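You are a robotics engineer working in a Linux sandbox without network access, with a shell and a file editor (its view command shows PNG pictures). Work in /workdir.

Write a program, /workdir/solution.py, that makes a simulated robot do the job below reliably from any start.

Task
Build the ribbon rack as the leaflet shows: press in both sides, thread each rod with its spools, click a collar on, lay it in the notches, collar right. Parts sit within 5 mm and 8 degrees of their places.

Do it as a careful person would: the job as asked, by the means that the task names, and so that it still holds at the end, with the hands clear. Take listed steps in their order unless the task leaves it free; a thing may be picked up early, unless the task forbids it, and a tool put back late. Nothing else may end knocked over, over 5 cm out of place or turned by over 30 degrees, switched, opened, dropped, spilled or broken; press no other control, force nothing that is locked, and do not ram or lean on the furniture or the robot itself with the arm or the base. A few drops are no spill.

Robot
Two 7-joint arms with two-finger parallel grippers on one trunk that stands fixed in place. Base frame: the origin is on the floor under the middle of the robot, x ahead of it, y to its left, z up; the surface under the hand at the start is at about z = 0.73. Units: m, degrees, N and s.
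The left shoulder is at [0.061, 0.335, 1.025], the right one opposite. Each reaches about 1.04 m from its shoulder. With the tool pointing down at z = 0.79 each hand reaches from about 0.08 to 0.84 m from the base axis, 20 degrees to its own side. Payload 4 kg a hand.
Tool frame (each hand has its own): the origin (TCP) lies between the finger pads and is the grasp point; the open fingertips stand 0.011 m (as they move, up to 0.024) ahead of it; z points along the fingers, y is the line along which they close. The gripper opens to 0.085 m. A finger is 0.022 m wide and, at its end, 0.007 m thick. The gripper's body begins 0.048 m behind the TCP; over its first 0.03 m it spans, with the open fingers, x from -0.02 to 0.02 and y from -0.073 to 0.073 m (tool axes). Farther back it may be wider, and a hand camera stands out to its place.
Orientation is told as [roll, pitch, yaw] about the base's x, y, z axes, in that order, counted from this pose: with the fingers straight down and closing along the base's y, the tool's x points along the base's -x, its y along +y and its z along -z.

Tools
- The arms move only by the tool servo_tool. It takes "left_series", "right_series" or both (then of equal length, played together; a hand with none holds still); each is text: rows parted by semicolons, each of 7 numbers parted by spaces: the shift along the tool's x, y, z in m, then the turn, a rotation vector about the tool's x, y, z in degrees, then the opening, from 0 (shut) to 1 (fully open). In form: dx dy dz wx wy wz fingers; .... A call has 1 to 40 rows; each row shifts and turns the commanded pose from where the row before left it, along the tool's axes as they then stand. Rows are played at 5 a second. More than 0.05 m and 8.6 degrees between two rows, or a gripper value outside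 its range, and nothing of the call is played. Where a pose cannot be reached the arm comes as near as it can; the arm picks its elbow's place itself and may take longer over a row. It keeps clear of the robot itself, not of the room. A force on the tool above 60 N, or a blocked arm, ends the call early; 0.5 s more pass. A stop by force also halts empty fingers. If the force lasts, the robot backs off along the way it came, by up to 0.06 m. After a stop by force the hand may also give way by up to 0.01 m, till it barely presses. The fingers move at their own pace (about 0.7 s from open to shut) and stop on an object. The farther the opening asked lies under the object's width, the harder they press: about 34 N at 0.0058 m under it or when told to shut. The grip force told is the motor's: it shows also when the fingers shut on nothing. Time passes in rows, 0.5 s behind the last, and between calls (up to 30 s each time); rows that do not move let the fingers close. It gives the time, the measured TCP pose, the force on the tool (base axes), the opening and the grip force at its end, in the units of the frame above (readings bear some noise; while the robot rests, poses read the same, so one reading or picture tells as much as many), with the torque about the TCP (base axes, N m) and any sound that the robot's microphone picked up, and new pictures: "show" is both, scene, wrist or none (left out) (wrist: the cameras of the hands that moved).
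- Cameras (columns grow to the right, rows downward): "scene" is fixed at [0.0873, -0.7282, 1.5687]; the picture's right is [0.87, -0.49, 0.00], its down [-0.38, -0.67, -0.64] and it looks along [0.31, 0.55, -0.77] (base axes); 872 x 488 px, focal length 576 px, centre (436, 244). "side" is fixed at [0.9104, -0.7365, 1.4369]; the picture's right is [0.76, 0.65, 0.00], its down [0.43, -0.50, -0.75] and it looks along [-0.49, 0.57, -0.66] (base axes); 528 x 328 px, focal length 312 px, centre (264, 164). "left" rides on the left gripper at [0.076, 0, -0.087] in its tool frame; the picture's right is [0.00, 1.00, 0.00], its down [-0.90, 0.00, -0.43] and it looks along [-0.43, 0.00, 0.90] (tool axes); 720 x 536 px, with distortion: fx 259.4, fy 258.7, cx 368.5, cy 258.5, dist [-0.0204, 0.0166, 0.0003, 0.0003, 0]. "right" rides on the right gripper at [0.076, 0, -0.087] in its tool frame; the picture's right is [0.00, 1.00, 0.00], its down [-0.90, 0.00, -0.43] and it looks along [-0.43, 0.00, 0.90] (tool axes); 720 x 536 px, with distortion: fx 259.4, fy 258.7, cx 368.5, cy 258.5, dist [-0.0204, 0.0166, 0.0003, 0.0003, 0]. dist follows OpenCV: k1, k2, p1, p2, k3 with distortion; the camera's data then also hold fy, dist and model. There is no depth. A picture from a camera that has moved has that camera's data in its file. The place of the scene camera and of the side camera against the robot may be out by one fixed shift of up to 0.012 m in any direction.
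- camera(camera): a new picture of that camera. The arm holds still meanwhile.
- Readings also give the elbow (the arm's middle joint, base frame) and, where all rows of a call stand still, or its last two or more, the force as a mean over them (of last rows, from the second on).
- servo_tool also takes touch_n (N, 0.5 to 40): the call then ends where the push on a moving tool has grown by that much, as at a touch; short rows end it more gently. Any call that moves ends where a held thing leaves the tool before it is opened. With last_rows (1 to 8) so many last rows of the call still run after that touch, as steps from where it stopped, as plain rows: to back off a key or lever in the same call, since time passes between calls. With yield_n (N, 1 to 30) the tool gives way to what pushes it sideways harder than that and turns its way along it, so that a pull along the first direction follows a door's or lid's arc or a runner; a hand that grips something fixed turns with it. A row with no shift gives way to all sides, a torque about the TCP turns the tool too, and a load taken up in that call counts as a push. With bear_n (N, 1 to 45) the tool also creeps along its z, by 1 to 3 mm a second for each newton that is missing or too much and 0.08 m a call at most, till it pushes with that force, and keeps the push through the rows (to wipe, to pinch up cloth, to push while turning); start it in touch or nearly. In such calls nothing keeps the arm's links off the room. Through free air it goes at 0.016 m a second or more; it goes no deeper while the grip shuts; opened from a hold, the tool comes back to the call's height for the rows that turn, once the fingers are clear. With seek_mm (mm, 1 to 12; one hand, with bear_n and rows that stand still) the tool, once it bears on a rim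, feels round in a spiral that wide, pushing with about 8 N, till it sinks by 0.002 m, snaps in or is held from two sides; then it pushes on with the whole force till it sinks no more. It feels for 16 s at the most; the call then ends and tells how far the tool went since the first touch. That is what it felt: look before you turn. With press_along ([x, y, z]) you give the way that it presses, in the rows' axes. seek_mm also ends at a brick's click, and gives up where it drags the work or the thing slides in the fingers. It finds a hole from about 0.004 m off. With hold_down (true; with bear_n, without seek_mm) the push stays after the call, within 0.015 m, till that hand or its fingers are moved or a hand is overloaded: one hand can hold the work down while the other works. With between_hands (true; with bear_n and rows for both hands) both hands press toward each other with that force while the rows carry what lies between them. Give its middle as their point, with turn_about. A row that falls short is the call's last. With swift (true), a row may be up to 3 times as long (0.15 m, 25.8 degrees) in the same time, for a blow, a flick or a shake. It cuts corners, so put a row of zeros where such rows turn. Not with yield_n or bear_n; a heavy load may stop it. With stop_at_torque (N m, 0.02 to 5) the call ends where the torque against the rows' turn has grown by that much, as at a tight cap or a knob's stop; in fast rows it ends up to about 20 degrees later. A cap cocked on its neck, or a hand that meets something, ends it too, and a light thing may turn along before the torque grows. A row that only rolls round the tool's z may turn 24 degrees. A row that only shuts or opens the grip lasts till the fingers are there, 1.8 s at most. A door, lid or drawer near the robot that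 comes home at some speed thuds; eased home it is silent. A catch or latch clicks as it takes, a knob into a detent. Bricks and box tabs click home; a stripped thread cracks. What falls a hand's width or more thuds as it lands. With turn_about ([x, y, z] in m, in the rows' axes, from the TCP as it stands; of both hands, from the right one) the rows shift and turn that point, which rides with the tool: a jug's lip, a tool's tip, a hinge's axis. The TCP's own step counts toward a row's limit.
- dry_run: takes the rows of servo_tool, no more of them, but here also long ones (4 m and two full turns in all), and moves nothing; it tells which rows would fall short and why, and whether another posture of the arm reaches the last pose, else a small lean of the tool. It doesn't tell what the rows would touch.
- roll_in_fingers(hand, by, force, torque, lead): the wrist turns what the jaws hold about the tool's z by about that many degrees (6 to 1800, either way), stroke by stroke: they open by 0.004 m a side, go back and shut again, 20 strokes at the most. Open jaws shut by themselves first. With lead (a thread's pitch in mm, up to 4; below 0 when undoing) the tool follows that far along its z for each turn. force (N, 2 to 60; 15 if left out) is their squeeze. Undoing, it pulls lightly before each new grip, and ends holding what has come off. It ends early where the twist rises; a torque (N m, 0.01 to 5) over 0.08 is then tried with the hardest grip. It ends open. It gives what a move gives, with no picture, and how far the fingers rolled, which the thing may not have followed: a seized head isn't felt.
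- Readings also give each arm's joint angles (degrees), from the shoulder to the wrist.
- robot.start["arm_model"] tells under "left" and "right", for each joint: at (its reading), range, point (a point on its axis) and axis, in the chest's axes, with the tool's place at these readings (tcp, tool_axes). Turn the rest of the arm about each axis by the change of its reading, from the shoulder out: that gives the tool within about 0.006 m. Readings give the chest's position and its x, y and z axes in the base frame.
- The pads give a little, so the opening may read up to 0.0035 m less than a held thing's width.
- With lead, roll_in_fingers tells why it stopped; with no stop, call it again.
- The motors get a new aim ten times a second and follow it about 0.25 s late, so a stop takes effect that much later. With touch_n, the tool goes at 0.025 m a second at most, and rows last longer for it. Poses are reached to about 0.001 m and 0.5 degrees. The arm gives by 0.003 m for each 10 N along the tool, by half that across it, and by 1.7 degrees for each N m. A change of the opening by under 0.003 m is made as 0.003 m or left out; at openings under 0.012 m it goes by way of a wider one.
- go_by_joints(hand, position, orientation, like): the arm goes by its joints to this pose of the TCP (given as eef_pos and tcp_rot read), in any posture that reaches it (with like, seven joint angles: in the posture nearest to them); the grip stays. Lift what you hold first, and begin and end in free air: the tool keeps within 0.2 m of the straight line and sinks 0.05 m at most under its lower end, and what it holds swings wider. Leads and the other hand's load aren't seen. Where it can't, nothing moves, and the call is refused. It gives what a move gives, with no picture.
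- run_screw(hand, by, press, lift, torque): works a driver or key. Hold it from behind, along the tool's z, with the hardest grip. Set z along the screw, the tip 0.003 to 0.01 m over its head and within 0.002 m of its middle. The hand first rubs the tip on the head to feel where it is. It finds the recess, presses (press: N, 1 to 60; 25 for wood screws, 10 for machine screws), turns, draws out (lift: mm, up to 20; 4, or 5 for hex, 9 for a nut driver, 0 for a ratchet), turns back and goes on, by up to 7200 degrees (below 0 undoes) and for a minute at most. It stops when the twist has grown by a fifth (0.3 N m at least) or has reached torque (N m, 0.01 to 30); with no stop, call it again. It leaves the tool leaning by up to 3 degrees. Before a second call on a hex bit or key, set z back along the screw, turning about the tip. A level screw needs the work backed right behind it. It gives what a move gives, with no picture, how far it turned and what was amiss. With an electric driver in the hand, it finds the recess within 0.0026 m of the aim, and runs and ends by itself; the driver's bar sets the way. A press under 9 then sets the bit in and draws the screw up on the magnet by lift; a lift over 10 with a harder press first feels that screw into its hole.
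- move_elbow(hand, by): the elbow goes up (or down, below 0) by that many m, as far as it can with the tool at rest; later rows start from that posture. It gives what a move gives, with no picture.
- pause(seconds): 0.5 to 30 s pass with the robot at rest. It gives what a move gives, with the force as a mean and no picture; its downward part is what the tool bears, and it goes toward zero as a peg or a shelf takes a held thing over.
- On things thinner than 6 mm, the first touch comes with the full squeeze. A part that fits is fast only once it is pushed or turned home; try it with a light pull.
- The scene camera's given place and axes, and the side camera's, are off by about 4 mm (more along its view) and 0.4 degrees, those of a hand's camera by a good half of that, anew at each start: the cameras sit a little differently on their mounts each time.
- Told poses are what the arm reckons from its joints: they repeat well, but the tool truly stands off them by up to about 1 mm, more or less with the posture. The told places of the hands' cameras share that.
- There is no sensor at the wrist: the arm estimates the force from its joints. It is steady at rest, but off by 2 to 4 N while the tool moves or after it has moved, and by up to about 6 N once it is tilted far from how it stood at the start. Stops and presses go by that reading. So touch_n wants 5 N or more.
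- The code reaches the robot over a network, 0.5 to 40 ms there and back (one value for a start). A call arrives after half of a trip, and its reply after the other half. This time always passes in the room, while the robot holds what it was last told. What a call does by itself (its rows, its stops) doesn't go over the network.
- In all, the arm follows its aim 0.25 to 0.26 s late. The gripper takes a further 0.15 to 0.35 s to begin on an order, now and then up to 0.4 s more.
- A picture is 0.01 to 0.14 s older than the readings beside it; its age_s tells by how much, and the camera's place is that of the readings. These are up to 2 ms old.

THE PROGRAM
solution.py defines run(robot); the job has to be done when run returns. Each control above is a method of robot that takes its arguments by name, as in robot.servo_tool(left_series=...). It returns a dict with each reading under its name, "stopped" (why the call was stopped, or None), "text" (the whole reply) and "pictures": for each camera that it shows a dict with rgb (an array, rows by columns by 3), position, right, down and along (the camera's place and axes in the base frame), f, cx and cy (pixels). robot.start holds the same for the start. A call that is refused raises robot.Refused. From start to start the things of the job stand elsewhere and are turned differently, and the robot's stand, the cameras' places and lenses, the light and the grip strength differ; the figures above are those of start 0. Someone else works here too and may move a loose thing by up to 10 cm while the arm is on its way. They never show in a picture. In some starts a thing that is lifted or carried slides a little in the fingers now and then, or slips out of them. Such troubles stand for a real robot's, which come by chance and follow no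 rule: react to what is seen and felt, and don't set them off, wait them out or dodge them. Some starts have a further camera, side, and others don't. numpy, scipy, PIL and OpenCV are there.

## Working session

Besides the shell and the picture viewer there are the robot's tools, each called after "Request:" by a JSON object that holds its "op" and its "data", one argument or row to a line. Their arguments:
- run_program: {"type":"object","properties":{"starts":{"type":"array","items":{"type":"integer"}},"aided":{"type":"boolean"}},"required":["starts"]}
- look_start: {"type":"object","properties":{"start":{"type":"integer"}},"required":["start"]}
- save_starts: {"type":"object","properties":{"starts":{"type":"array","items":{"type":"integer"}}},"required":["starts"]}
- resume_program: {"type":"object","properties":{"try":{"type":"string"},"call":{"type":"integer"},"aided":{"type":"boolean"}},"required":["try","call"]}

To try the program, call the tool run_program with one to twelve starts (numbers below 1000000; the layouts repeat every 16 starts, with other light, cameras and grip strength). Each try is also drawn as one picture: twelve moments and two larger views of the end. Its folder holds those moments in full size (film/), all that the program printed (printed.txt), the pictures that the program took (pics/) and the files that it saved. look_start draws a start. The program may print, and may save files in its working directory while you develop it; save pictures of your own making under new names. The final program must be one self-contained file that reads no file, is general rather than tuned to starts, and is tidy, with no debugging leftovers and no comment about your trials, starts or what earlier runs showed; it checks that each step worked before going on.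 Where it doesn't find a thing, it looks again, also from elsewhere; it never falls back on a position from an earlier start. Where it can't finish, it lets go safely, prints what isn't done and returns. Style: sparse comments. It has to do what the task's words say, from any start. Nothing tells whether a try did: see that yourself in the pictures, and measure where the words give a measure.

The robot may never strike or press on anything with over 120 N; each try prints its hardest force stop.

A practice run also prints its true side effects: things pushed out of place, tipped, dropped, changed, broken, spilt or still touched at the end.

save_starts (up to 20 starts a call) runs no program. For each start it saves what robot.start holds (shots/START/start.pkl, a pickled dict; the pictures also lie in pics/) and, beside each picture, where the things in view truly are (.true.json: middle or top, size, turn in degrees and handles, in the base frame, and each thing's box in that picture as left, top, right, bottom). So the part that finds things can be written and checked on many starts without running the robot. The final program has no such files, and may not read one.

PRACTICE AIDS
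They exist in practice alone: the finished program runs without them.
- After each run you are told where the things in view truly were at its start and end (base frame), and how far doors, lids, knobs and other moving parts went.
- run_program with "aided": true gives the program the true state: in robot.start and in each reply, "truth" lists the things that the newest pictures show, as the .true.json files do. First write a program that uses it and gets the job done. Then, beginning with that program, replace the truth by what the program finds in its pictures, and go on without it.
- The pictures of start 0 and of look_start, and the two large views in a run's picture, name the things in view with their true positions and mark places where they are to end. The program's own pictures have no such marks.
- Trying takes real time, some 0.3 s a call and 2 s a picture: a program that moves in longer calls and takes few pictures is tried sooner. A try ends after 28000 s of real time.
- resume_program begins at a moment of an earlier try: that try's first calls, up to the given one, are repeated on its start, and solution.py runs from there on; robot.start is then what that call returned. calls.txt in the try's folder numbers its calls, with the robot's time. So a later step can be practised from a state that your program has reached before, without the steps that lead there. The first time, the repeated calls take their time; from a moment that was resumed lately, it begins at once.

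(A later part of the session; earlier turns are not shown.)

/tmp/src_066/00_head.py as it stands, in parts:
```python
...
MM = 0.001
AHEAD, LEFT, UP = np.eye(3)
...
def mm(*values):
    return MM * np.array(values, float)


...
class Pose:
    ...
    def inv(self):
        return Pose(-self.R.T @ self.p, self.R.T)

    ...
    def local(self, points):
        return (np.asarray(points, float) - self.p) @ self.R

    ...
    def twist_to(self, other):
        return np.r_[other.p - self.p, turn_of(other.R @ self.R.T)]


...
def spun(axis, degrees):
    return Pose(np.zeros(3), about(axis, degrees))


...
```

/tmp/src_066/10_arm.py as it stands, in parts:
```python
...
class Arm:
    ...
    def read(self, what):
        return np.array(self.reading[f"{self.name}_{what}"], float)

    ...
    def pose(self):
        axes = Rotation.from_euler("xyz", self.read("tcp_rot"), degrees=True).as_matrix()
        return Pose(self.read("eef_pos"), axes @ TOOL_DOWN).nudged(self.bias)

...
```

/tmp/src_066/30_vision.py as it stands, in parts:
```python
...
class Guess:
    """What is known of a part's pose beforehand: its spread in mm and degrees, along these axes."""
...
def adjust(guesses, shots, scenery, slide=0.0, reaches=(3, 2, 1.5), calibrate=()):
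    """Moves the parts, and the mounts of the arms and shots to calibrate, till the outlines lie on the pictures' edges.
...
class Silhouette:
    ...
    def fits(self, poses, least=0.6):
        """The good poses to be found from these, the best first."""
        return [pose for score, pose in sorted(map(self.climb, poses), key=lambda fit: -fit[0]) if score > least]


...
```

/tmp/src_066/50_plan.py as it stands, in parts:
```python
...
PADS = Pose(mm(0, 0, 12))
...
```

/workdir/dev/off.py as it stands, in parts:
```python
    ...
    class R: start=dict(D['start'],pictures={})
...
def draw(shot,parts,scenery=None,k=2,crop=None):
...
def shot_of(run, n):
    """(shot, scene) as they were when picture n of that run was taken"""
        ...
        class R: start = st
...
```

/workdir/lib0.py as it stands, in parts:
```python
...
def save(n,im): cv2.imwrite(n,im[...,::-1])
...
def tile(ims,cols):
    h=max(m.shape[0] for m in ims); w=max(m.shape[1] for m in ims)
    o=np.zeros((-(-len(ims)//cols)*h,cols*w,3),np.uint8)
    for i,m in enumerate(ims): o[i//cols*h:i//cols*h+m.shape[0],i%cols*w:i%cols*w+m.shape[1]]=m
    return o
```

```bash
cd /workdir && cat > /tmp/chk.py <<'E'
exec(open('/workdir/dev/off.py').read())
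ims=[]
for a in sys.argv[1:]:
    run,n=a.split(':'); n=int(n)
    s,W=shot_of(run,n); arm=s.arm; part=arm.held; fits=[]
    for pitch in (0,-2.5,2.5,-5,5):
        part.pose = s.tool @ PADS @ spun(LEFT, pitch) @ PADS.inv @ arm.hold
        guess = Guess(part, (4, 0.5, 4), (1.5, 4, 1.5), s.tool.R, (s.tool @ PADS).p)
        [support], [count] = adjust([guess], [s], W.parts, 3 * MM, (5, 3, 2, 1.5))
        d=arm.hold.twist_to(s.tool.inv@part.pose); c=arm.hold.local(PADS.p)
        print(run,n,pitch,'%.2f/%d'%(support,count),((s.tool.inv@part.pose)@c-PADS.p)*1e3,np.degrees(d[3:]),'tip',W.kit.R.T@(part.tip-s.tool@arm.hold@mm(0,0,145))*1e3,'stub',W.kit.R.T@(part.pose.p-s.tool@arm.hold.p)*1e3)
        fits.append((support,part.pose))
    c=(part.centre,200); ims+=[draw(s,[],k=3,crop=c)]
    for f in fits[1:3]:
        part.pose=f[1]; ims+=[draw(s,[part],W.parts,k=3,crop=c)]
save('/workdir/v/x.png',tile(ims,3))
E
python3 /tmp/chk.py 066_start176:66 066_start177:$(grep -B2 "641.8   measure" runs/066_start177/log.txt | grep shot | awk '{print $3}') 066_start176:78
```

```text
066_start176 66 0 0.57/142 [ 1.74  0.49 -2.4 ] [-0.05 -0.68 -0.39] tip [-3.14  0.26  3.1 ] stub [-2.04  0.25  1.55]
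066_start176 66 -2.5 0.58/132 [ 1.63  0.5  -2.36] [-0.1  -0.94 -0.32] tip [-3.55  0.18  3.17] stub [-1.79  0.17  1.48]
066_start176 66 2.5 0.50/147 [ 0.83 -0.11 -0.38] [-0.49  2.22  1.04] tip [ 1.89  0.79 -3.78] stub [-1.51  0.62  1.54]
066_start176 66 -5 0.57/133 [ 1.51  0.4  -2.3 ] [-0.15 -1.05 -0.11] tip [-3.91  0.09  2.79] stub [-1.63  0.08  1.4 ]
066_start176 66 5 0.54/152 [ 0.6   0.06 -0.68] [-0.32  5.29  0.51] tip [ 7.49  1.02 -5.61] stub [-3.3   0.33  2.4 ]
066_start177 57 0 0.63/149 [ 1.18 -0.34 -1.45] [-0.68  2.71  1.73] tip [-0.12  0.62 -5.13] stub [-2.09  0.44  2.91]
066_start177 57 -2.5 0.67/147 [ 0.89  0.54 -3.71] [-0.22 -3.61 -0.24] tip [-7.4  -1.08  7.64] stub [-0.75 -1.4   1.37]
066_start177 57 2.5 0.55/155 [ 0.63  0.18 -0.26] [-0.5   4.83  0.73] tip [ 5.47  1.1  -6.95] stub [-2.11  0.62  2.87]
066_start177 57 -5 0.57/135 [ 1.87  0.22 -3.18] [-0.41  0.22  0.52] tip [-3.11  0.05  1.41] stub [-2.43  0.05  3.02]
066_start177 57 5 0.60/154 [0.42 0.15 0.09] [-0.55  5.36  0.84] tip [ 6.36  1.22 -8.1 ] stub [-2.03  0.62  2.84]
066_start176 78 0 0.57/149 [ 0.7  -0.13 -0.06] [-0.49  2.76  1.11] tip [ 1.5   0.92 -5.34] stub [-0.95  0.71  1.89]
066_start176 78 -2.5 0.52/129 [-0.66 -0.09 -0.93] [ 0.15 -3.23 -0.17] tip [-4.29 -1.09  5.22] stub [ 0.79 -1.3  -1.2 ]
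066_start176 78 2.5 0.58/149 [ 0.63 -0.11  0.05] [-0.52  2.94  1.1 ] tip [ 1.83  0.94 -5.67] stub [-0.91  0.7   1.89]
066_start176 78 -5 0.60/144 [ 0.76 -0.17 -0.19] [-0.43  2.53  1.16] tip [ 1.03  0.87 -4.93] stub [-0.97  0.68  1.87]
066_start176 78 5 0.59/151 [ 0.49 -0.06  0.29] [-0.53  3.28  1.02] tip [ 2.59  1.   -6.25] stub [-0.84  0.71  1.85]
```

View /workdir/v/x.png

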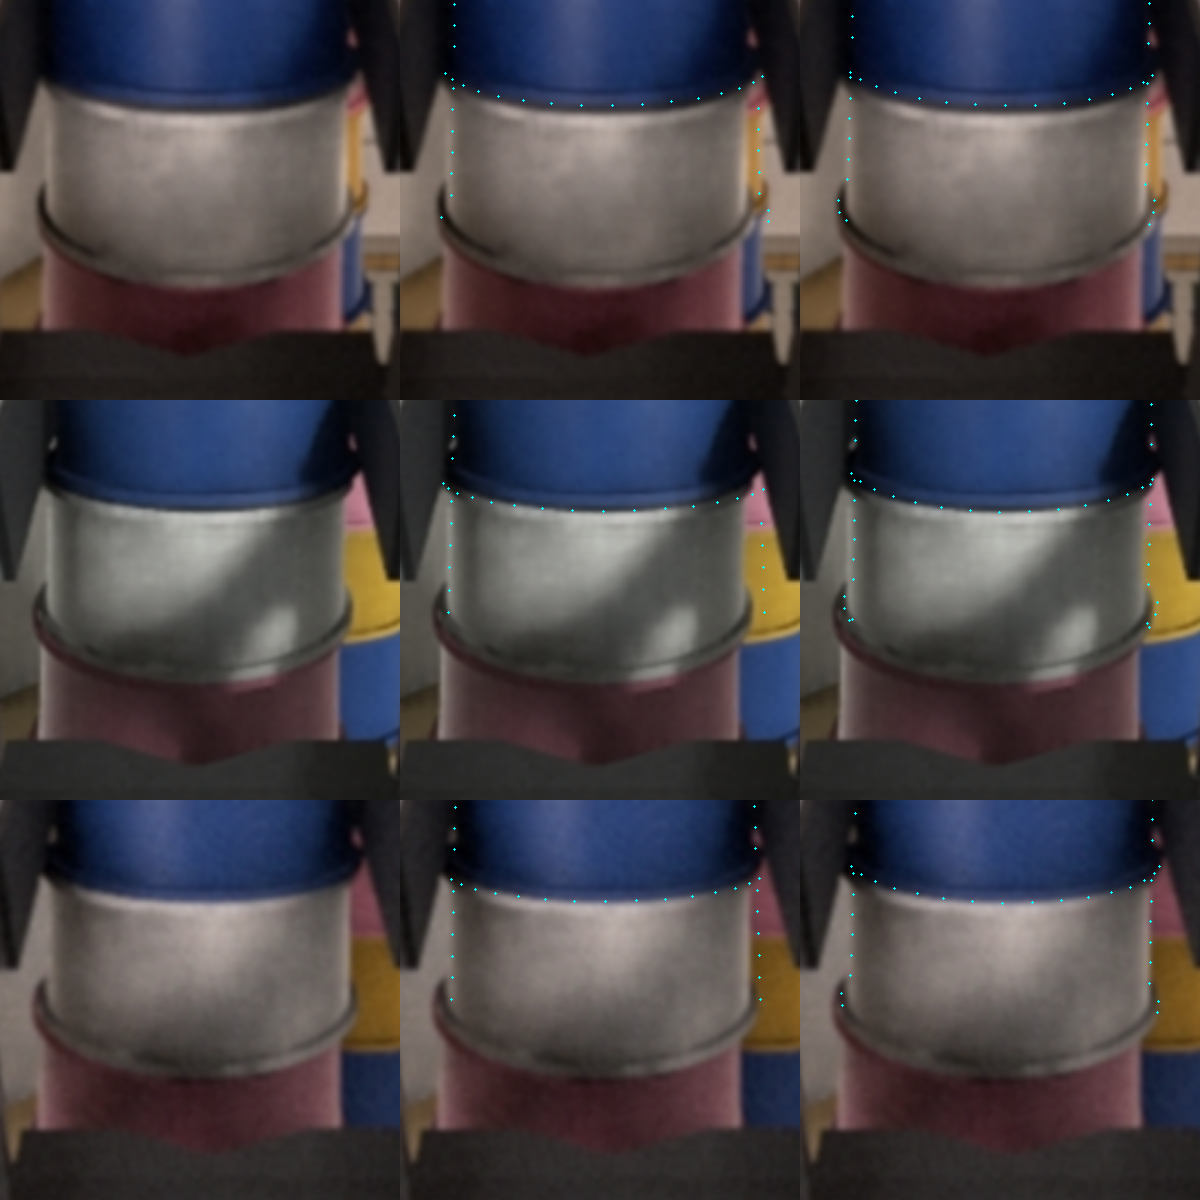

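```bash
cd /workdir; wc -l src/*.py; cat src/60_job.py
```

```text
   240 src/00_head.py
   169 src/10_arm.py
   326 src/20_parts.py
   359 src/30_vision.py
   361 src/40_scene.py
   253 src/50_plan.py
   569 src/60_job.py
  2277 total


# ---------------------------------------------------------------- looking, taking and placing

CLEAR_HEIGHT = 1.03

# Where the cameras go and what they look at, in mm from the foot of the base.
LEAFLET_VIEW = (-20, -90, 330), (160, -110, 30)
VIEWS = {"right": [((70, -260, 330), (-10, -300, 0)), ((-150, -230, 330), (-20, -220, 0)),
                   ((-190, 60, 300), (0, 130, 20)), ((30, -20, 320), (0, 160, 20))],
         "left": [((-170, 220, 310), (0, 200, 20)), ((-40, 390, 320), (0, 330, 0)), ((10, 340, 310), (0, 120, 20)),
                  ((130, 170, 350), (20, 160, 20))]}
ROUND_VIEWS = [(-120, 0, 270), (-40, 90, 280), (0, 0, 290), (80, 0, 300), (-40, -90, 280)]


class Hands:
    def __init__(self, robot):
        self.robot, self.scene = robot, Scene()
        self.arms = {name: Arm(robot, name) for name in ("left", "right")}
        self.active = self.aimed = self.handled = None
        self.random = np.random.default_rng(0)

    @property
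    def holder(self):
        return next((arm for arm in self.arms.values() if arm.held), None)

    def obstacles(self, *but):
        if not self.scene.kit:
            return [box((200, 1200), (-1000, 1000), (700, 900))]
        return self.scene.surroundings(*but)

    def check(self, arm, stopped=None):
        """Raises if the load is gone or the move was stopped."""
        if arm.held and arm.gap < arm.width - 6 * MM:
            part, arm.held = arm.held, None
            part.pose = arm.pose @ arm.hold
            part.lose()
            raise Trouble(f"the {part} slipped out of the fingers")
        if arm.held:
            arm.held.pose = arm.pose @ arm.hold
        if stopped:
            raise Trouble(f"the {arm.name} arm was stopped")

    def park(self, arm):
        aside = np.copysign(0.3, arm.shoulder[1])
        self.go(arm, Pose(arm.shoulder + [0.4, aside, -0.02], leaning(180, 5)), arm.opening)

    def travel(self, arm, goal, opening=None):
        for other in self.arms.values():
            if other is not arm and self.active is not arm:
                self.park(other)
        self.active = arm
        self.go(arm, goal, opening or arm.opening)

    def go(self, arm, goal, opening):
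        if arm.is_contorted or not self.follow_route(arm, goal, opening):
            self.unwind(arm, goal)
            self.follow_route(arm, goal, opening)
        if norm(arm.pose.p - goal.p) > 0.01:
            raise OutOfReach(f"the {arm.name} arm fell short")

    def follow_route(self, arm, goal, opening):
        """Goes by the first route that the arm can keep to. Returns whether there is one."""
        beads = arm.beads() if arm.held else arm.beads(opening)
        obstacles = self.obstacles(arm.held) + self.scene.uncharted()
        for bulge in (0, 0.6, 1.1):
            path = route(arm, goal, bulge, beads, obstacles)
            if opening != arm.opening and path[0].p[2] > arm.pose.p[2] + 5 * MM:
                self.check(arm, arm.move(path[0]))
            arm.opening = opening
            if arm.reaches(path):
                self.check(arm, arm.move(*path, speed=0.1 if arm.held else 0.2))
                return True
        return False

    def unwind(self, arm, goal):
        """Rises clear of the kit and swings into the plain posture, over the goal if it can."""
        raised = lambda pose: arm.drawn_in(pose.shifted(max(CLEAR_HEIGHT - pose.p[2], 0) * UP))
        self.check(arm, arm.move(arm.pose.shifted(0.03 * UP), raised(arm.pose), speed=0.1))
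        ahead = Pose([*arm.shoulder[:2] + 0.45 * unit(arm.pose.p - arm.shoulder)[:2], CLEAR_HEIGHT], leaning(180, 0))
        for pose in (raised(goal), arm.pose, ahead, ahead @ spun(UP, 90), ahead @ spun(UP, -90)):
            if arm.pose.p[2] > CLEAR_HEIGHT - 0.08 and arm.strain([pose])[0] < 1 and not arm.swing_to(pose):
                break
        self.check(arm)

    def shoot(self, arm):
        shot = Shot(self.robot.camera(camera=arm.name)["pictures"][arm.name], arm)
        arm.bias += arm.pose.twist_to(shot.tool)
        return shot

    def view(self, arm, eye, target, stray=0.0):
        eye = eye + stray * self.random.uniform(-1, 1, 3) * [1, 1, 0.4]
        with contextlib.suppress(OutOfReach):
            self.travel(arm, viewpoint(arm, eye, target, self.obstacles()), FULL_GAP)
        return self.shoot(arm)

    def tour(self, stray):
        arms = sorted(self.arms.values(), key=lambda arm: arm is not self.active)
        return [self.view(arm, *self.scene.kit @ mm(*view), stray) for arm in arms for view in VIEWS[arm.name]]

    def look_round(self, place, stray):
        """Pictures of a place on the mat from above and from four sides."""
        place = self.scene.kit.local(place) * [1, 1, 0] + stray * self.random.uniform(-1, 1, 3) * [1, 1, 0]
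        arm = self.arms["left" if (self.scene.kit @ place)[1] > 0 else "right"]
        return [self.view(arm, *self.scene.kit @ (place + mm(eye, (0, 0, 20))), stray / 3) for eye in ROUND_VIEWS]

    def confirm(self, arm, part, slide):
        """Measures the part from where the hand is. Raises if it is in view but not there."""
        support = self.scene.fit(part, [self.shoot(arm)], slide)
        if support is not None and support < part.sure:
            raise Trouble(f"the {part} is not where it should be")

    def plan(self, part, goals):
        plans = [plan_grasp(self.scene, arm, part, goals) for arm in self.arms.values()]
        return cheapest(plan._replace(cost=plan.cost + 0.15 * (plan.arm is not self.active)) for plan in plans)

    def plan_from(self, part, pose, goals):
        true_pose, part.pose = part.pose, pose
        plan = self.plan(part, goals)
        part.pose = true_pose
        return plan

    def plan_carry(self, part, goals):
        """A plan to the goals or, if they are awkward to reach from here, to a spot from which they are not."""
        plan = self.plan(part, goals)._replace(direct=True)
        if plan.cost > (4.2 if not isinstance(part, Rod) else 6 if part.fastened else 2.8):
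            spots = free_spots(self.scene, part, 30 if isinstance(part, Side) else 6)
            spots = [(cost + self.plan_from(part, pose, goals).cost / 2, pose) for cost, pose in spots]
            plan = cheapest([plan, self.plan(part, spots)])
        in_the_way = self.scene.is_on_base(part) and not isinstance(part, Rod)
        return plan._replace(cost=plan.cost + 1.5 * self.scene.is_pinned(part) - 5 * in_the_way)

    def take(self, plan):
        """Picks the part up and lifts it clear. Returns the arm that holds it."""
        arm, part, tool, width, opening = plan.arm, plan.part, plan.tool, plan.width, plan.opening
        if not arm:
            raise Trouble("there is no room to take the next part")
        self.aimed, grasp = tool, part.pose.local(tool.p)
        self.travel(arm, tool.shifted(0.06 * way_in(tool)), max(opening, 0.05))
        self.confirm(arm, part, 6 * MM)
        tool = Pose([*(part.pose @ grasp)[:2], tool.p[2]], tool.R)
        arm.opening = opening
        self.check(arm, arm.move(*(tool.shifted(back * way_in(tool)) for back in (0.06, 0.03)), speed=0.05))
        if arm.move(tool, speed=0.025, touch_n=9) and norm(arm.pose.p - tool.p) < 3 * MM:
            arm.shift(2.5 * MM * UP)
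        if norm(arm.pose.p - tool.p) < 5 * MM:
            arm.set_fingers(tight_gap(width))
        if not width - 4 * MM < arm.gap < width + 2.5 * MM:
            arm.set_fingers(opening)
            arm.shift(0.06 * way_in(tool))
            raise Trouble(f"the {part} was missed")
        arm.held, arm.width, self.handled = part, width, part
        arm.hold = arm.pose.inv @ part.pose
        if isinstance(part, Ring) and arm.hold.axis[2] > 0:
            arm.hold = arm.hold @ spun(AHEAD, 180)
        arm.hold = centred(part, arm.hold, grasp)
        self.check(arm, arm.move(*way_out(arm, self.scene.obstacles(part), 0.05), speed=0.06))
        return arm

    def push_free(self, parts):
        """Pushes one of these parts to where it can be taken, if there is such a place."""
        options = [(*plan_push(self.scene, arm, part, slide), arm, part, slide)
                   for part in parts for slide in slides(self.scene, part) for arm in self.arms.values()]
        for cost, tool, arm, part, slide in sorted(options, key=lambda option: option[0] - 10 * norm(option[-1])):
            there = part.pose.shifted(slide)
            if cost < np.inf and self.plan_from(part, there, [(0, there)]).arm:
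                self.aimed = tool
                self.travel(arm, tool.shifted(0.05 * UP), MM)
                if not arm.move(tool, speed=0.025, touch_n=8):
                    arm.shift(slide, speed=0.025, touch_n=12)
                    part.pose = part.pose.shifted(arm.pose.p - tool.p)
                arm.move(arm.pose.shifted(-0.05 * slide), arm.pose.shifted(0.05 * UP - 0.05 * slide), speed=0.05)
                raise Trouble(f"the {part} had to be pushed free")

    def fetch(self, parts, goals):
        """Returns the arm that holds one of these parts, taking the handiest if none does.
        `goals` gives for a part the places, as (cost, pose), that it is to be brought to."""
        if self.holder and self.holder.held not in parts:
            self.put_away(self.holder)
            raise Trouble("the hand was not free")
        if self.holder:
            return self.holder
        plan = cheapest(self.plan_carry(part, goals(part)) for part in parts)
        if not plan.arm:
            self.push_free(parts)
            near = [ring for ring in self.scene.rings
                    if any(0 < norm(ring.centre - part.centre) < 0.1 for part in parts)]
            plan = cheapest(self.plan(ring, free_spots(self.scene, ring, 6)) for ring in near)
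        if not plan.direct:
            self.put(self.take(plan), [(0, plan.goal)])
            plan = cheapest(self.plan(part, goals(part)) for part in ([plan.part] if plan.part in parts else parts))
        return self.take(plan)

    def measure(self, arm, target):
        """Finds afresh how the load sits in the fingers, and where its target stands."""
        shot, part, fits, usual = self.shoot(arm), arm.held, [], 0
        slips = {Rod: mm(0, -11, 11, -22, 22, -33, 33), Side: mm(0, -6, -12, -19)}.get(type(part), [0])
        wobble = 1.5 if isinstance(part, Rod) and part.fastened else 0.3
        unmoved = [(pitch, 0, 3) for pitch in ((0, -2.5, 2.5) if wobble > 1 else [0])]
        for pitch, slip, slide in [*unmoved, *itertools.product((0, -15, 15, -35, 35), slips, [16])]:
            part.pose = shot.tool @ PADS @ spun(LEFT, pitch) @ PADS.inv @ arm.hold.advanced(slip)
            guess = Guess(part, (4, 0.5, 4), (wobble, 4, wobble), shot.tool.R, (shot.tool @ PADS).p)
            [support], [count] = adjust([guess], [shot], self.scene.parts, slide * MM, (5, 3, 2, 1.5))
            usual = usual or max(count, 1)
            doubt = 0.004 * slide + 0.001 * abs(pitch) + abs(slip) + 0.05 * self.scene.miscoloured(part, [shot])
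            fits.append((support * min(count / usual, 1) ** 0.5 - doubt, part.pose))
        support, part.pose = max(fits, key=lambda fit: fit[0])
        if support > 0.3:
            arm.hold = shot.tool.inv @ part.pose
        self.check(arm)
        if support <= 0.3:
            raise Trouble(f"the {part} cannot be made out in the fingers")
        support = self.scene.fit(target, [shot], 3 * MM) if target else None
        if support is not None and support < 0.35 and not isinstance(target, Block):
            raise Trouble(f"the {target} is not where it should be")

    def aim(self, arm, goal):
        """The nearest tool pose that has the load at the goal."""
        now = arm.pose @ arm.hold
        return Pose(goal.p, goal.R if isinstance(arm.held, Side) else swing(now.axis, goal.axis) @ now.R) @ arm.hold.inv

    def bring(self, arm, goals, hover, target=None):
        """Brings the load to `hover` from one of its goals and lines it up. Returns the tool pose for letting go."""
        part = arm.held
        for _ in range(4):
            _, tool, chosen = plan_release(self.scene, arm, part, arm.pose, arm.hold, arm.width, goals(part))
            if not tool:
                raise Trouble(f"there is no way to put the {part} in its place")
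            self.aimed, over = tool, tool.shifted(hover(tool))
            if norm(arm.pose.twist_to(over) * [1, 1, 1, 0.1, 0.1, 0.1]) > 0.03:
                self.travel(arm, over)
            else:
                self.check(arm, arm.move(over, speed=0.1))
            self.measure(arm, target)
            better = self.aim(arm, goals(part)[chosen][1])
            if norm(tool.twist_to(better) * [1, 1, 1, 0.1, 0.1, 0.1]) < 5 * MM:
                return better
        raise Trouble(f"the {part} could not be lined up")

    def lower(self, arm, tool, entry, slack):
        """Sinks the load to the tool pose, slowly where it enters, and feels round if it lands over `slack` too high.
        A landing well below another one counts as entered, since the load may have slid in the fingers."""
        across, depth = unit(tool.R[:, 1] * [1, 1, 0]), min(entry, 18 * MM)
        cells = sorted(itertools.product(range(-4, 5), range(-2, 3)), key=lambda cell: norm(vec(0.55, 1) * cell))
        cells = cells[:11 if isinstance(arm.held, Rod) else 23]
        misses, landings = list(1.4 * MM * np.array(cells) @ [np.cross(across, UP), across]), []
        start = entry + 5 * MM
        for miss in misses:
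            over = lambda height: tool.shifted(miss + height * UP)
            height = arm.pose.p[2] - tool.p[2]
            self.check(arm, arm.move(over(height), over(min(height, start)), speed=0.06))
            if not arm.move(over(max(min(height, start) - 11 * MM, 0)), speed=0.012, touch_n=6):
                arm.shift((tool.p[2] - arm.pose.p[2]) * UP, speed=0.025, touch_n=8)
            self.check(arm)
            landings.append(arm.pose.p[2] - tool.p[2])
            if landings[-1] < slack or entry < 0.03 and landings[-1] < max(landings) - 0.7 * depth:
                return
            if entry < 0.03 and min(landings) < landings[-1] - 0.7 * depth:
                misses.insert(len(landings), misses[np.argmin(landings)])
            start = max(start, landings[-1] + 5 * MM)
            self.check(arm, arm.shift((depth + 3 * MM) * UP))
        raise Trouble(f"the {arm.held} does not go in")

    def press(self, arm, travel):
        """Pushes straight down till something snaps home or bears the full push, then takes the push off."""
        rest, floor = arm.force, arm.pose.p[2] - travel
        arm.heard, home = "", False
        for _ in range(45):
            push = arm.force - rest
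            home = "snap" in arm.heard or push[2] > 51
            if home or arm.pose.p[2] < floor:
                break
            if arm.shift(-2.5 * MM * UP):
                break
        for _ in range(6):
            push = arm.force - rest
            if push[2] < 4:
                break
            arm.shift(0.45 * MM * push[2] * UP)
        return home or "snap" in arm.heard

    def push_home(self, part, top, gap):
        """Presses on that point of the part with the fingertips. Returns whether it went home."""
        options = []
        for arm, tilt in itertools.product(self.arms.values(), (0, 10, 20, 30)):
            lowest = Pose(vec(5 * MM * (tilt > 0), 0, -fingertip(gap)))
            tools = [Pose(top, leaning(azimuth, tilt)) @ lowest for azimuth in range(0, 360, 10)]
            costs = rate(self.scene, arm, tools, [gap], self.scene.obstacles(part), 0.04)
            costs += tilt / 50 + 0.5 * (arm is not self.active) + arm.effort(arm.pose, tools)
            options.append((costs.min(), arm, tools[costs.argmin()]))
        cost, arm, tool = min(options, key=lambda option: option[0])
        if cost == np.inf:
            raise Trouble(f"the {part} is out of reach")
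        self.aimed = tool
        self.travel(arm, tool.shifted(0.035 * UP), max(gap, MM))
        arm.move(tool.shifted(6 * MM * UP), speed=0.025, touch_n=8)
        home = self.press(arm, arm.pose.p[2] - tool.p[2] + 5 * MM) and arm.pose.p[2] - tool.p[2] < 5 * MM
        self.check(arm, arm.shift(0.04 * UP))
        return home

    def choke_up(self, arm, by):
        """Rests the load on what is under it and takes it that much lower down."""
        arm.shift(-0.025 * UP, speed=0.012, touch_n=6)
        resting = arm.pose @ arm.hold
        arm.set_fingers(arm.width + PLAY)
        arm.shift(-by * UP, speed=0.025, touch_n=8)
        arm.set_fingers(tight_gap(arm.width))
        arm.hold = arm.pose.inv @ resting
        self.check(arm, arm.shift(0.015 * UP))

    def let_go(self, arm, pose, rise=0.05):
        part, arm.held = arm.held, None
        arm.set_fingers(slack_gap(part, arm.width))
        part.lose()
        part.pose = pose
        self.check(arm, arm.shift(rise * way_in(arm.pose)))

    def put(self, arm, spots):
        """Sets the load down at one of the spots."""
        part = arm.held
        self.lower(arm, self.bring(arm, lambda _: spots, lambda tool: 0.018 * UP), 0, 0.02)
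        self.let_go(arm, min((spot for _, spot in spots), key=lambda spot: norm(spot.p - part.pose.p)))
        self.confirm(arm, part, 4 * MM)

    def insert(self, arm, holder):
        """Stands the load in a block or between rails."""
        part, depth, surveyed = arm.held, holder.DEPTH * MM, holder.pose
        try:
            tool = self.bring(arm, lambda _: [(0, holder.seat)], lambda tool: (depth + 0.018) * UP, holder)
        finally:
            holder.pose = surveyed
        self.lower(arm, tool, depth, 0.6 * depth)
        self.let_go(arm, holder.seat)
        self.confirm(arm, part, 4 * MM)

    def put_away(self, arm):
        """Frees the hand: stands its load in a holder, or else lays it on the mat."""
        part = arm.held
        for holder in sorted(self.scene.free_holders(part), key=lambda holder: norm(holder.pose.p - arm.pose.p))[:1]:
            with contextlib.suppress(Trouble):
                self.insert(arm, holder)
        if arm.held:
            with contextlib.suppress(Trouble):
                spots = itertools.product(mm(0, 6, 15, 30), free_spots(self.scene, part, 4))
                self.put(arm, [(cost + 150 * lift, spot.shifted(lift * UP)) for lift, (cost, spot) in spots])
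        if arm.held:
            self.set_down(arm)

    def set_down(self, arm):
        """Lowers the load, however it hangs, onto a free spot away from the table's edge."""
        part, kit, options = arm.held, self.scene.kit, []
        hand = Pose(arm.pose.p - part.centre + 0.1 * UP, arm.pose.R)
        for (cost, spot), yaw in itertools.product(free_spots(self.scene, part, 16), range(-90, 91, 30)):
            place = Pose(spot @ part.CENTRE, about(UP, yaw))
            cost += 20 * max(-0.06 - kit.local(place.p)[0], 0) + 5 * max(arm.strain([place @ hand])[0], 0.6)
            options.append((cost + abs(yaw) / 100, place @ hand))
        for _, tool in sorted(options, key=lambda option: option[0])[:6]:
            if arm.held:
                with contextlib.suppress(Trouble):
                    self.travel(arm, tool)
                    break
        if arm.held:
            arm.shift((kit.p[2] + 0.02 - arm.pose.p[2]) * UP, speed=0.025, touch_n=6)
            self.let_go(arm, None)


# ---------------------------------------------------------------- the job

class Builder(Hands):
    def __init__(self, robot):
        super().__init__(robot)
        self.doubtful, self.checked, self.setbacks = False, False, 0

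    @property
    def stray(self):
        """How far to move off the usual viewpoints."""
        return 0.025 * min(self.setbacks, 3)

    def survey(self):
        self.scene = scene = Scene()
        right, arms = self.arms["right"], list(self.arms.values())
        first = self.view(right, vec(0.55, -0.08, 1.16), vec(0.58, -0.08, 0.75), self.stray)
        calibrate_on_pads(right, [first])
        scene.anchor([first])
        leaflet = self.view(right, *scene.kit @ mm(*LEAFLET_VIEW), self.stray)
        shots = [first, leaflet] + self.tour(self.stray)
        for arm in arms:
            calibrate_on_pads(arm, [shot for shot in shots if shot.arm is arm])
        scene.calibrate(shots, arms, 15 * MM)
        scene.lay_out()
        scene.read_leaflet(leaflet)
        scene.search(shots)
        scene.calibrate(shots, arms)

    def look_again(self):
        scene, shots = self.scene, self.tour(self.stray)
        scene.review(shots)
        scene.search(shots)
        for part in scene.missing[:3]:
            if not part.pose:
                shots = self.look_round(scene.kit.p if part.last_seen is None else part.last_seen, self.stray)
                for shot in shots:
                    scene.register(shot)
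                scene.search(shots)
        if scene.missing:
            raise Trouble("not found: " + ", ".join(map(str, scene.missing)))

    def stand(self, parts):
        """Stands one of these rods or sides in a holder."""
        free = self.scene.free_holders
        goals = lambda part: [(norm(holder.pose.p - part.centre), holder.seat) for holder in free(part)]
        arm = self.fetch(parts, goals)
        chosen = plan_release(self.scene, arm, arm.held, arm.pose, arm.hold, arm.width, goals(arm.held))[2]
        if chosen is None:
            raise Trouble(f"there is no way to stand the {arm.held} up")
        self.insert(arm, free(arm.held)[chosen])

    def press_side(self, place):
        base = self.scene.base
        goals = lambda _: [(0, base.seat(place))]
        arm = self.fetch(self.scene.sides, goals)
        hover = lambda _: 0.024 * UP - 0.35 * Base.SEATS[place].p * LEFT
        tool = self.bring(arm, goals, hover, base)
        slid = arm.hold.inv.p[2] - 76 * MM
        if slid > 15 * MM:
            self.choke_up(arm, slid)
            tool = self.bring(arm, goals, hover, base)
        self.lower(arm, tool, 10 * MM, 5 * MM)
        side, home = arm.held, self.press(arm, 6 * MM)
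        self.let_go(arm, base.seat(place))
        if not home:
            self.confirm(arm, side, 3 * MM)
            if not self.push_home(side, side.pose @ Side.PUSH_POINT, 0):
                raise Trouble("the side does not snap in")
        self.scene.sides.remove(side)
        base.filled.append(place)
        self.confirm(self.active, base, 3 * MM)

    def thread(self, rod):
        scene, index = self.scene, len(rod.rings)
        rod.pose = scene.block_of(rod).seat
        rings = [ring for ring in scene.rings if ring.colour == scene.rows[rod.row][index]]
        is_spool = isinstance(rings[0], Spool)
        lifts = mm(4, 12, 22, 35) if is_spool else mm(3, 12)
        goals = lambda ring: [(40 * lift, rod.ring_pose(index, ring).advanced(lift)) for lift in lifts]
        arm = self.fetch(rings, goals)
        ring = arm.held
        entry = lambda tool: rod.tip[2] + ring.HEIGHT / 2 * MM - (tool @ arm.hold).p[2]
        aside = lambda tool: -(ring.RADIUS + 30) * MM * unit(tool.R[:, 0] * [1, 1, 0])
        tool = self.bring(arm, goals, lambda tool: (entry(tool) + 0.012) * UP + aside(tool), rod)
        self.lower(arm, tool, entry(tool), 8 * MM if is_spool else entry(tool) - 5 * MM)
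        scene.rings.remove(ring)
        rod.rings.append(ring)
        self.let_go(arm, None, rod.tip[2] + 0.035 - arm.pose.p[2])
        self.confirm(arm, rod, 3 * MM)

    def click_collar(self, rod):
        """Presses the collar home with a fingertip on each side of the rod."""
        rod.fastened = self.push_home(rod, rod.pose @ mm(0, 0, rod.level(len(rod.rings))), 15 * MM)
        if not rod.fastened:
            raise Trouble("the collar does not click on")

    def lay(self, rod):
        """Lowers the rod into its notches; where the fingers lack room, it sinks the last bit by itself."""
        base = self.scene.base
        goals = lambda _: [(60 * lift, base.notches(rod.row).shifted(lift * UP)) for lift in mm(0, 4, 8, 12)]
        arm = self.fetch([rod], goals)
        entry = lambda tool: base.notches(rod.row).p[2] + 18 * MM - (tool @ arm.hold).p[2]
        tool = self.bring(arm, goals, lambda tool: (entry(tool) + 0.017) * UP, base)
        self.lower(arm, tool, entry(tool), 0.6 * entry(tool))
        self.let_go(arm, base.notches(rod.row))
        self.confirm(arm, rod, 4 * MM)

    def inspect(self):
        """Looks the finished rack over."""
        scene, rack = self.scene, self.scene.base.pose
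        shots = [self.view(self.active, rack @ mm(*eye), rack @ mm(0, 0, 50), self.stray)
                 for eye in ((-130, -90, 270), (-130, 90, 270), (20, 0, 310))]
        scene.review(shots)
        if scene.missing or not all(scene.is_laid(rod) and scene.shows_colours(rod, shots) for rod in scene.rods):
            raise Trouble("the rack does not look as it should")
        self.checked = True

    def left_to_do(self):
        scene = self.scene
        tasks = [f"press in the {place} side" for place in Base.SEATS if place not in scene.base.filled]
        for row, name in enumerate(("back", "middle", "front")):
            rod = next((rod for rod in scene.rods if rod.row == row), Rod())
            tasks += [f"thread the {name} rod"] * (len(rod.rings) < 4) + ["click its collar on"] * (not rod.fastened)
            tasks += [f"lay the {name} rod in its notches"] * (not scene.is_laid(rod))
        return tasks or ["look the rack over"]

    def backlog(self):
        scene = self.scene
        standing = sum(bool(scene.block_of(rod)) for rod in scene.rods)
        return len(self.left_to_do()) + len(scene.rings) - standing / 4 if scene.rows else np.inf

    def listen(self):
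        """A pop tells that the collar of the rod last in hand has come loose."""
        for arm in self.arms.values():
            if "pop" in arm.heard and isinstance(self.handled, Rod):
                self.handled.fastened = False
            arm.heard = ""

    def step(self):
        """Does the next thing that the state of the kit asks for."""
        scene, load = self.scene, self.holder and self.holder.held
        self.listen()
        if not scene.rows:
            return self.survey()
        if not load and (self.doubtful or scene.missing):
            self.doubtful = False
            return self.look_again()
        loose = [rod for rod in scene.rods if not rod.fastened and not scene.block_of(rod)]
        loose += [side for side in scene.sides if not side.upright or side is load and self.holder.width > 20 * MM]
        if loose:
            return self.put_away(self.holder) if load else self.stand(loose)
        for place in Base.SEATS:
            if place not in scene.base.filled:
                return self.press_side(place)
        for row in range(3):
            rod = min(scene.rods, key=lambda rod: (rod.row != row, rod.row is not None, rod.pose.p[0]))
            rod.row = row
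            if len(rod.rings) < len(scene.rows[row]):
                return self.thread(rod)
            if not rod.fastened:
                return self.click_collar(rod)
            if not scene.is_laid(rod) or load is rod:
                return self.lay(rod)
        return self.inspect()

    def work(self):
        """Returns why the job was given up, or None once it is done."""
        least, failed_holding = np.inf, False
        for _ in range(150):
            try:
                if failed_holding and self.setbacks > 1:
                    self.put_away(self.holder)
                self.step()
                failed_holding = False
            except Exception as trouble:
                self.doubtful, failed_holding = True, bool(self.holder)
                self.setbacks += 1
                if self.aimed:
                    self.active.shunned.append(self.aimed)
                    self.aimed = None
                if self.setbacks > 9:
                    return str(trouble)
            if self.checked:
                return None
            if self.backlog() < least:
                least, self.setbacks = self.backlog(), 0
        return "there is no headway"

    def withdraw(self):
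        for arm in self.arms.values():
            with contextlib.suppress(Trouble, self.robot.Refused):
                if arm.held:
                    self.put_away(arm)
            with contextlib.suppress(Trouble, self.robot.Refused):
                self.park(arm)


def run(robot):
    builder = Builder(robot)
    reason = builder.work()
    builder.withdraw()
    if not builder.checked:
        print(f"Given up ({reason}). Still to do: {', '.join(builder.left_to_do())}.")
```

```bash
cd /workdir; cat /tmp/chk.py; cat /tmp/chk2.py; cat /tmp/layev.py; cat /tmp/sub.py; ls runs | tail -30
```

```text
exec(open('/workdir/dev/off.py').read())
ims=[]
for a in sys.argv[1:]:
    run,n=a.split(':'); n=int(n)
    s,W=shot_of(run,n); arm=s.arm; part=arm.held; fits=[]
    for pitch in (0,-2.5,2.5,-5,5):
        part.pose = s.tool @ PADS @ spun(LEFT, pitch) @ PADS.inv @ arm.hold
        guess = Guess(part, (4, 0.5, 4), (1.5, 4, 1.5), s.tool.R, (s.tool @ PADS).p)
        [support], [count] = adjust([guess], [s], W.parts, 3 * MM, (5, 3, 2, 1.5))
        d=arm.hold.twist_to(s.tool.inv@part.pose); c=arm.hold.local(PADS.p)
        print(run,n,pitch,'%.2f/%d'%(support,count),((s.tool.inv@part.pose)@c-PADS.p)*1e3,np.degrees(d[3:]),'tip',W.kit.R.T@(part.tip-s.tool@arm.hold@mm(0,0,145))*1e3,'stub',W.kit.R.T@(part.pose.p-s.tool@arm.hold.p)*1e3)
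        fits.append((support,part.pose))
    c=(part.centre,200); ims+=[draw(s,[],k=3,crop=c)]
    for f in fits[1:3]:
        part.pose=f[1]; ims+=[draw(s,[part],W.parts,k=3,crop=c)]
save('/workdir/v/x.png',tile(ims,3))
exec(open('/workdir/dev/off.py').read())
import re
cases=[]
for run in ('065_start165','065_start167','065_start174','063_start158'):
    L=open('/workdir/runs/%s/log.txt'%run).read().splitlines()
    for i,l in enumerate(L):
        if ' LAY rod' in l:
            cases.append((run,[int(re.search(r'shot (\d+) ',m).group(1)) for m in L[i:i+14] if 'shot ' in m][1]))
RB=[25]
def own(self,eye):
    p,t=Part.own_outline(self,eye); k=(t[:,2]>0.9)&(norm(p[:,:2])>24*MM); p[k,:2]*=RB[0]/25; return p,t
Rod.own_outline=own
for run,n in cases:
    s,W=shot_of(run,n); arm=s.arm; part=arm.held; print(run,n,'h %.0f'%(arm.hold.local(PADS.p)[2]*1e3),'cam %+.0f'%arm.hold.axis[0])
    for rb,yaw in ((25,.3),(24.3,1.5),(23.8,1.5),(23.3,1.5),(22.8,1.5),(23.8,.3)):
        RB[0]=rb; out=[]
        for slide in (3,16):
            part.pose=p0=s.tool@arm.hold
            [support],[count]=adjust([Guess(part,(4,.5,4),(yaw,4,yaw),s.tool.R,(s.tool@PADS).p)],[s],W.parts,slide*MM,(5,3,2,1.5))
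            out.append('%.2f stub %s tip %s'%(support,((part.pose.p-p0.p)@s.tool.R*1e3).round(1),((part.tip-p0@mm(0,0,145))@s.tool.R*1e3).round(1)))
        print('   ',rb,yaw,*['%-52s'%o for o in out])
exec(open('/workdir/dev/off.py').read())
cases=pickle.load(open('/tmp/laycases.pkl','rb'))
def att(t):
    back=-t.axis; return "az%d t%d c%+.0f"%(np.degrees(np.arctan2(back[1],back[0]))%360,angle(back,UP),t.R[2,0])
def G(height):
    def grip(cost,height,tilt,top,width,*depths): return Grip(cost,Pose(mm(0,0,height),leaning(180,tilt,top)),width*MM,mm(*depths))
    return lambda part:[grip(abs(tilt-60)/30+on_top/2+(depth-12)/10,height,tilt,on_top,50,depth,16) for tilt in (45,52,60,70,80,88) for on_top in (False,True) for depth in (12,16)]
for k in map(int,sys.argv[1:]):
    if k not in cases: continue
    run,ns=cases[k]
    for n in ns:
        s,W=shot_of(run,n); A=_ARMS['/workdir/runs/'+run]
        rod=next(r for r in W.rods if r.fastened and W.block_of(r)); out=[]
        goals=[(60*l,W.base.notches(rod.row).shifted(l*UP)) for l in mm(0,4,8,12)]
        for h in (70,33,107):
            grips=G(h); p=cheapest(plan_grasp(W,a,rod,goals) for a in A.values())
            if p.arm:
                rel=plan_release(W,p.arm,rod,p.tool,p.tool.inv@rod.pose,p.width,goals)
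                out.append('%d: %.1f %s %s -> %s lift%d'%(h,p.cost,p.arm.name[0],att(p.tool),att(rel[1]),rel[2]*4))
            else: out.append('%d: none'%h)
        print(k,rod.row,*['%-48s'%o for o in out],flush=True)
import glob as _g
def _p(f): return _g.glob('/workdir/src/%02d*.py'%int(f))[0]
def sub(f, a, b):
    s=open(_p(f)).read(); assert s.count(a)==1, (f,s.count(a),a); open(_p(f),'w').write(s.replace(a,b))
def between(f,a,b):
    s=open(_p(f)).read(); i=s.index(a); return s[i:s.index(b,i)] if b else s[i:]
055_start145
056_start145
057_start145
058_start150
059_start155
059_start156
059_start157
059_start158
059_start159
059_start160
059_start161
059_start162
059_start163
059_start164
060_start161
061_start161
062_start161
063_start158
065_start165
065_start167
065_start174
066_start168
066_start169
066_start170
066_start171
066_start172
066_start176
066_start177
066_start190
replay
```

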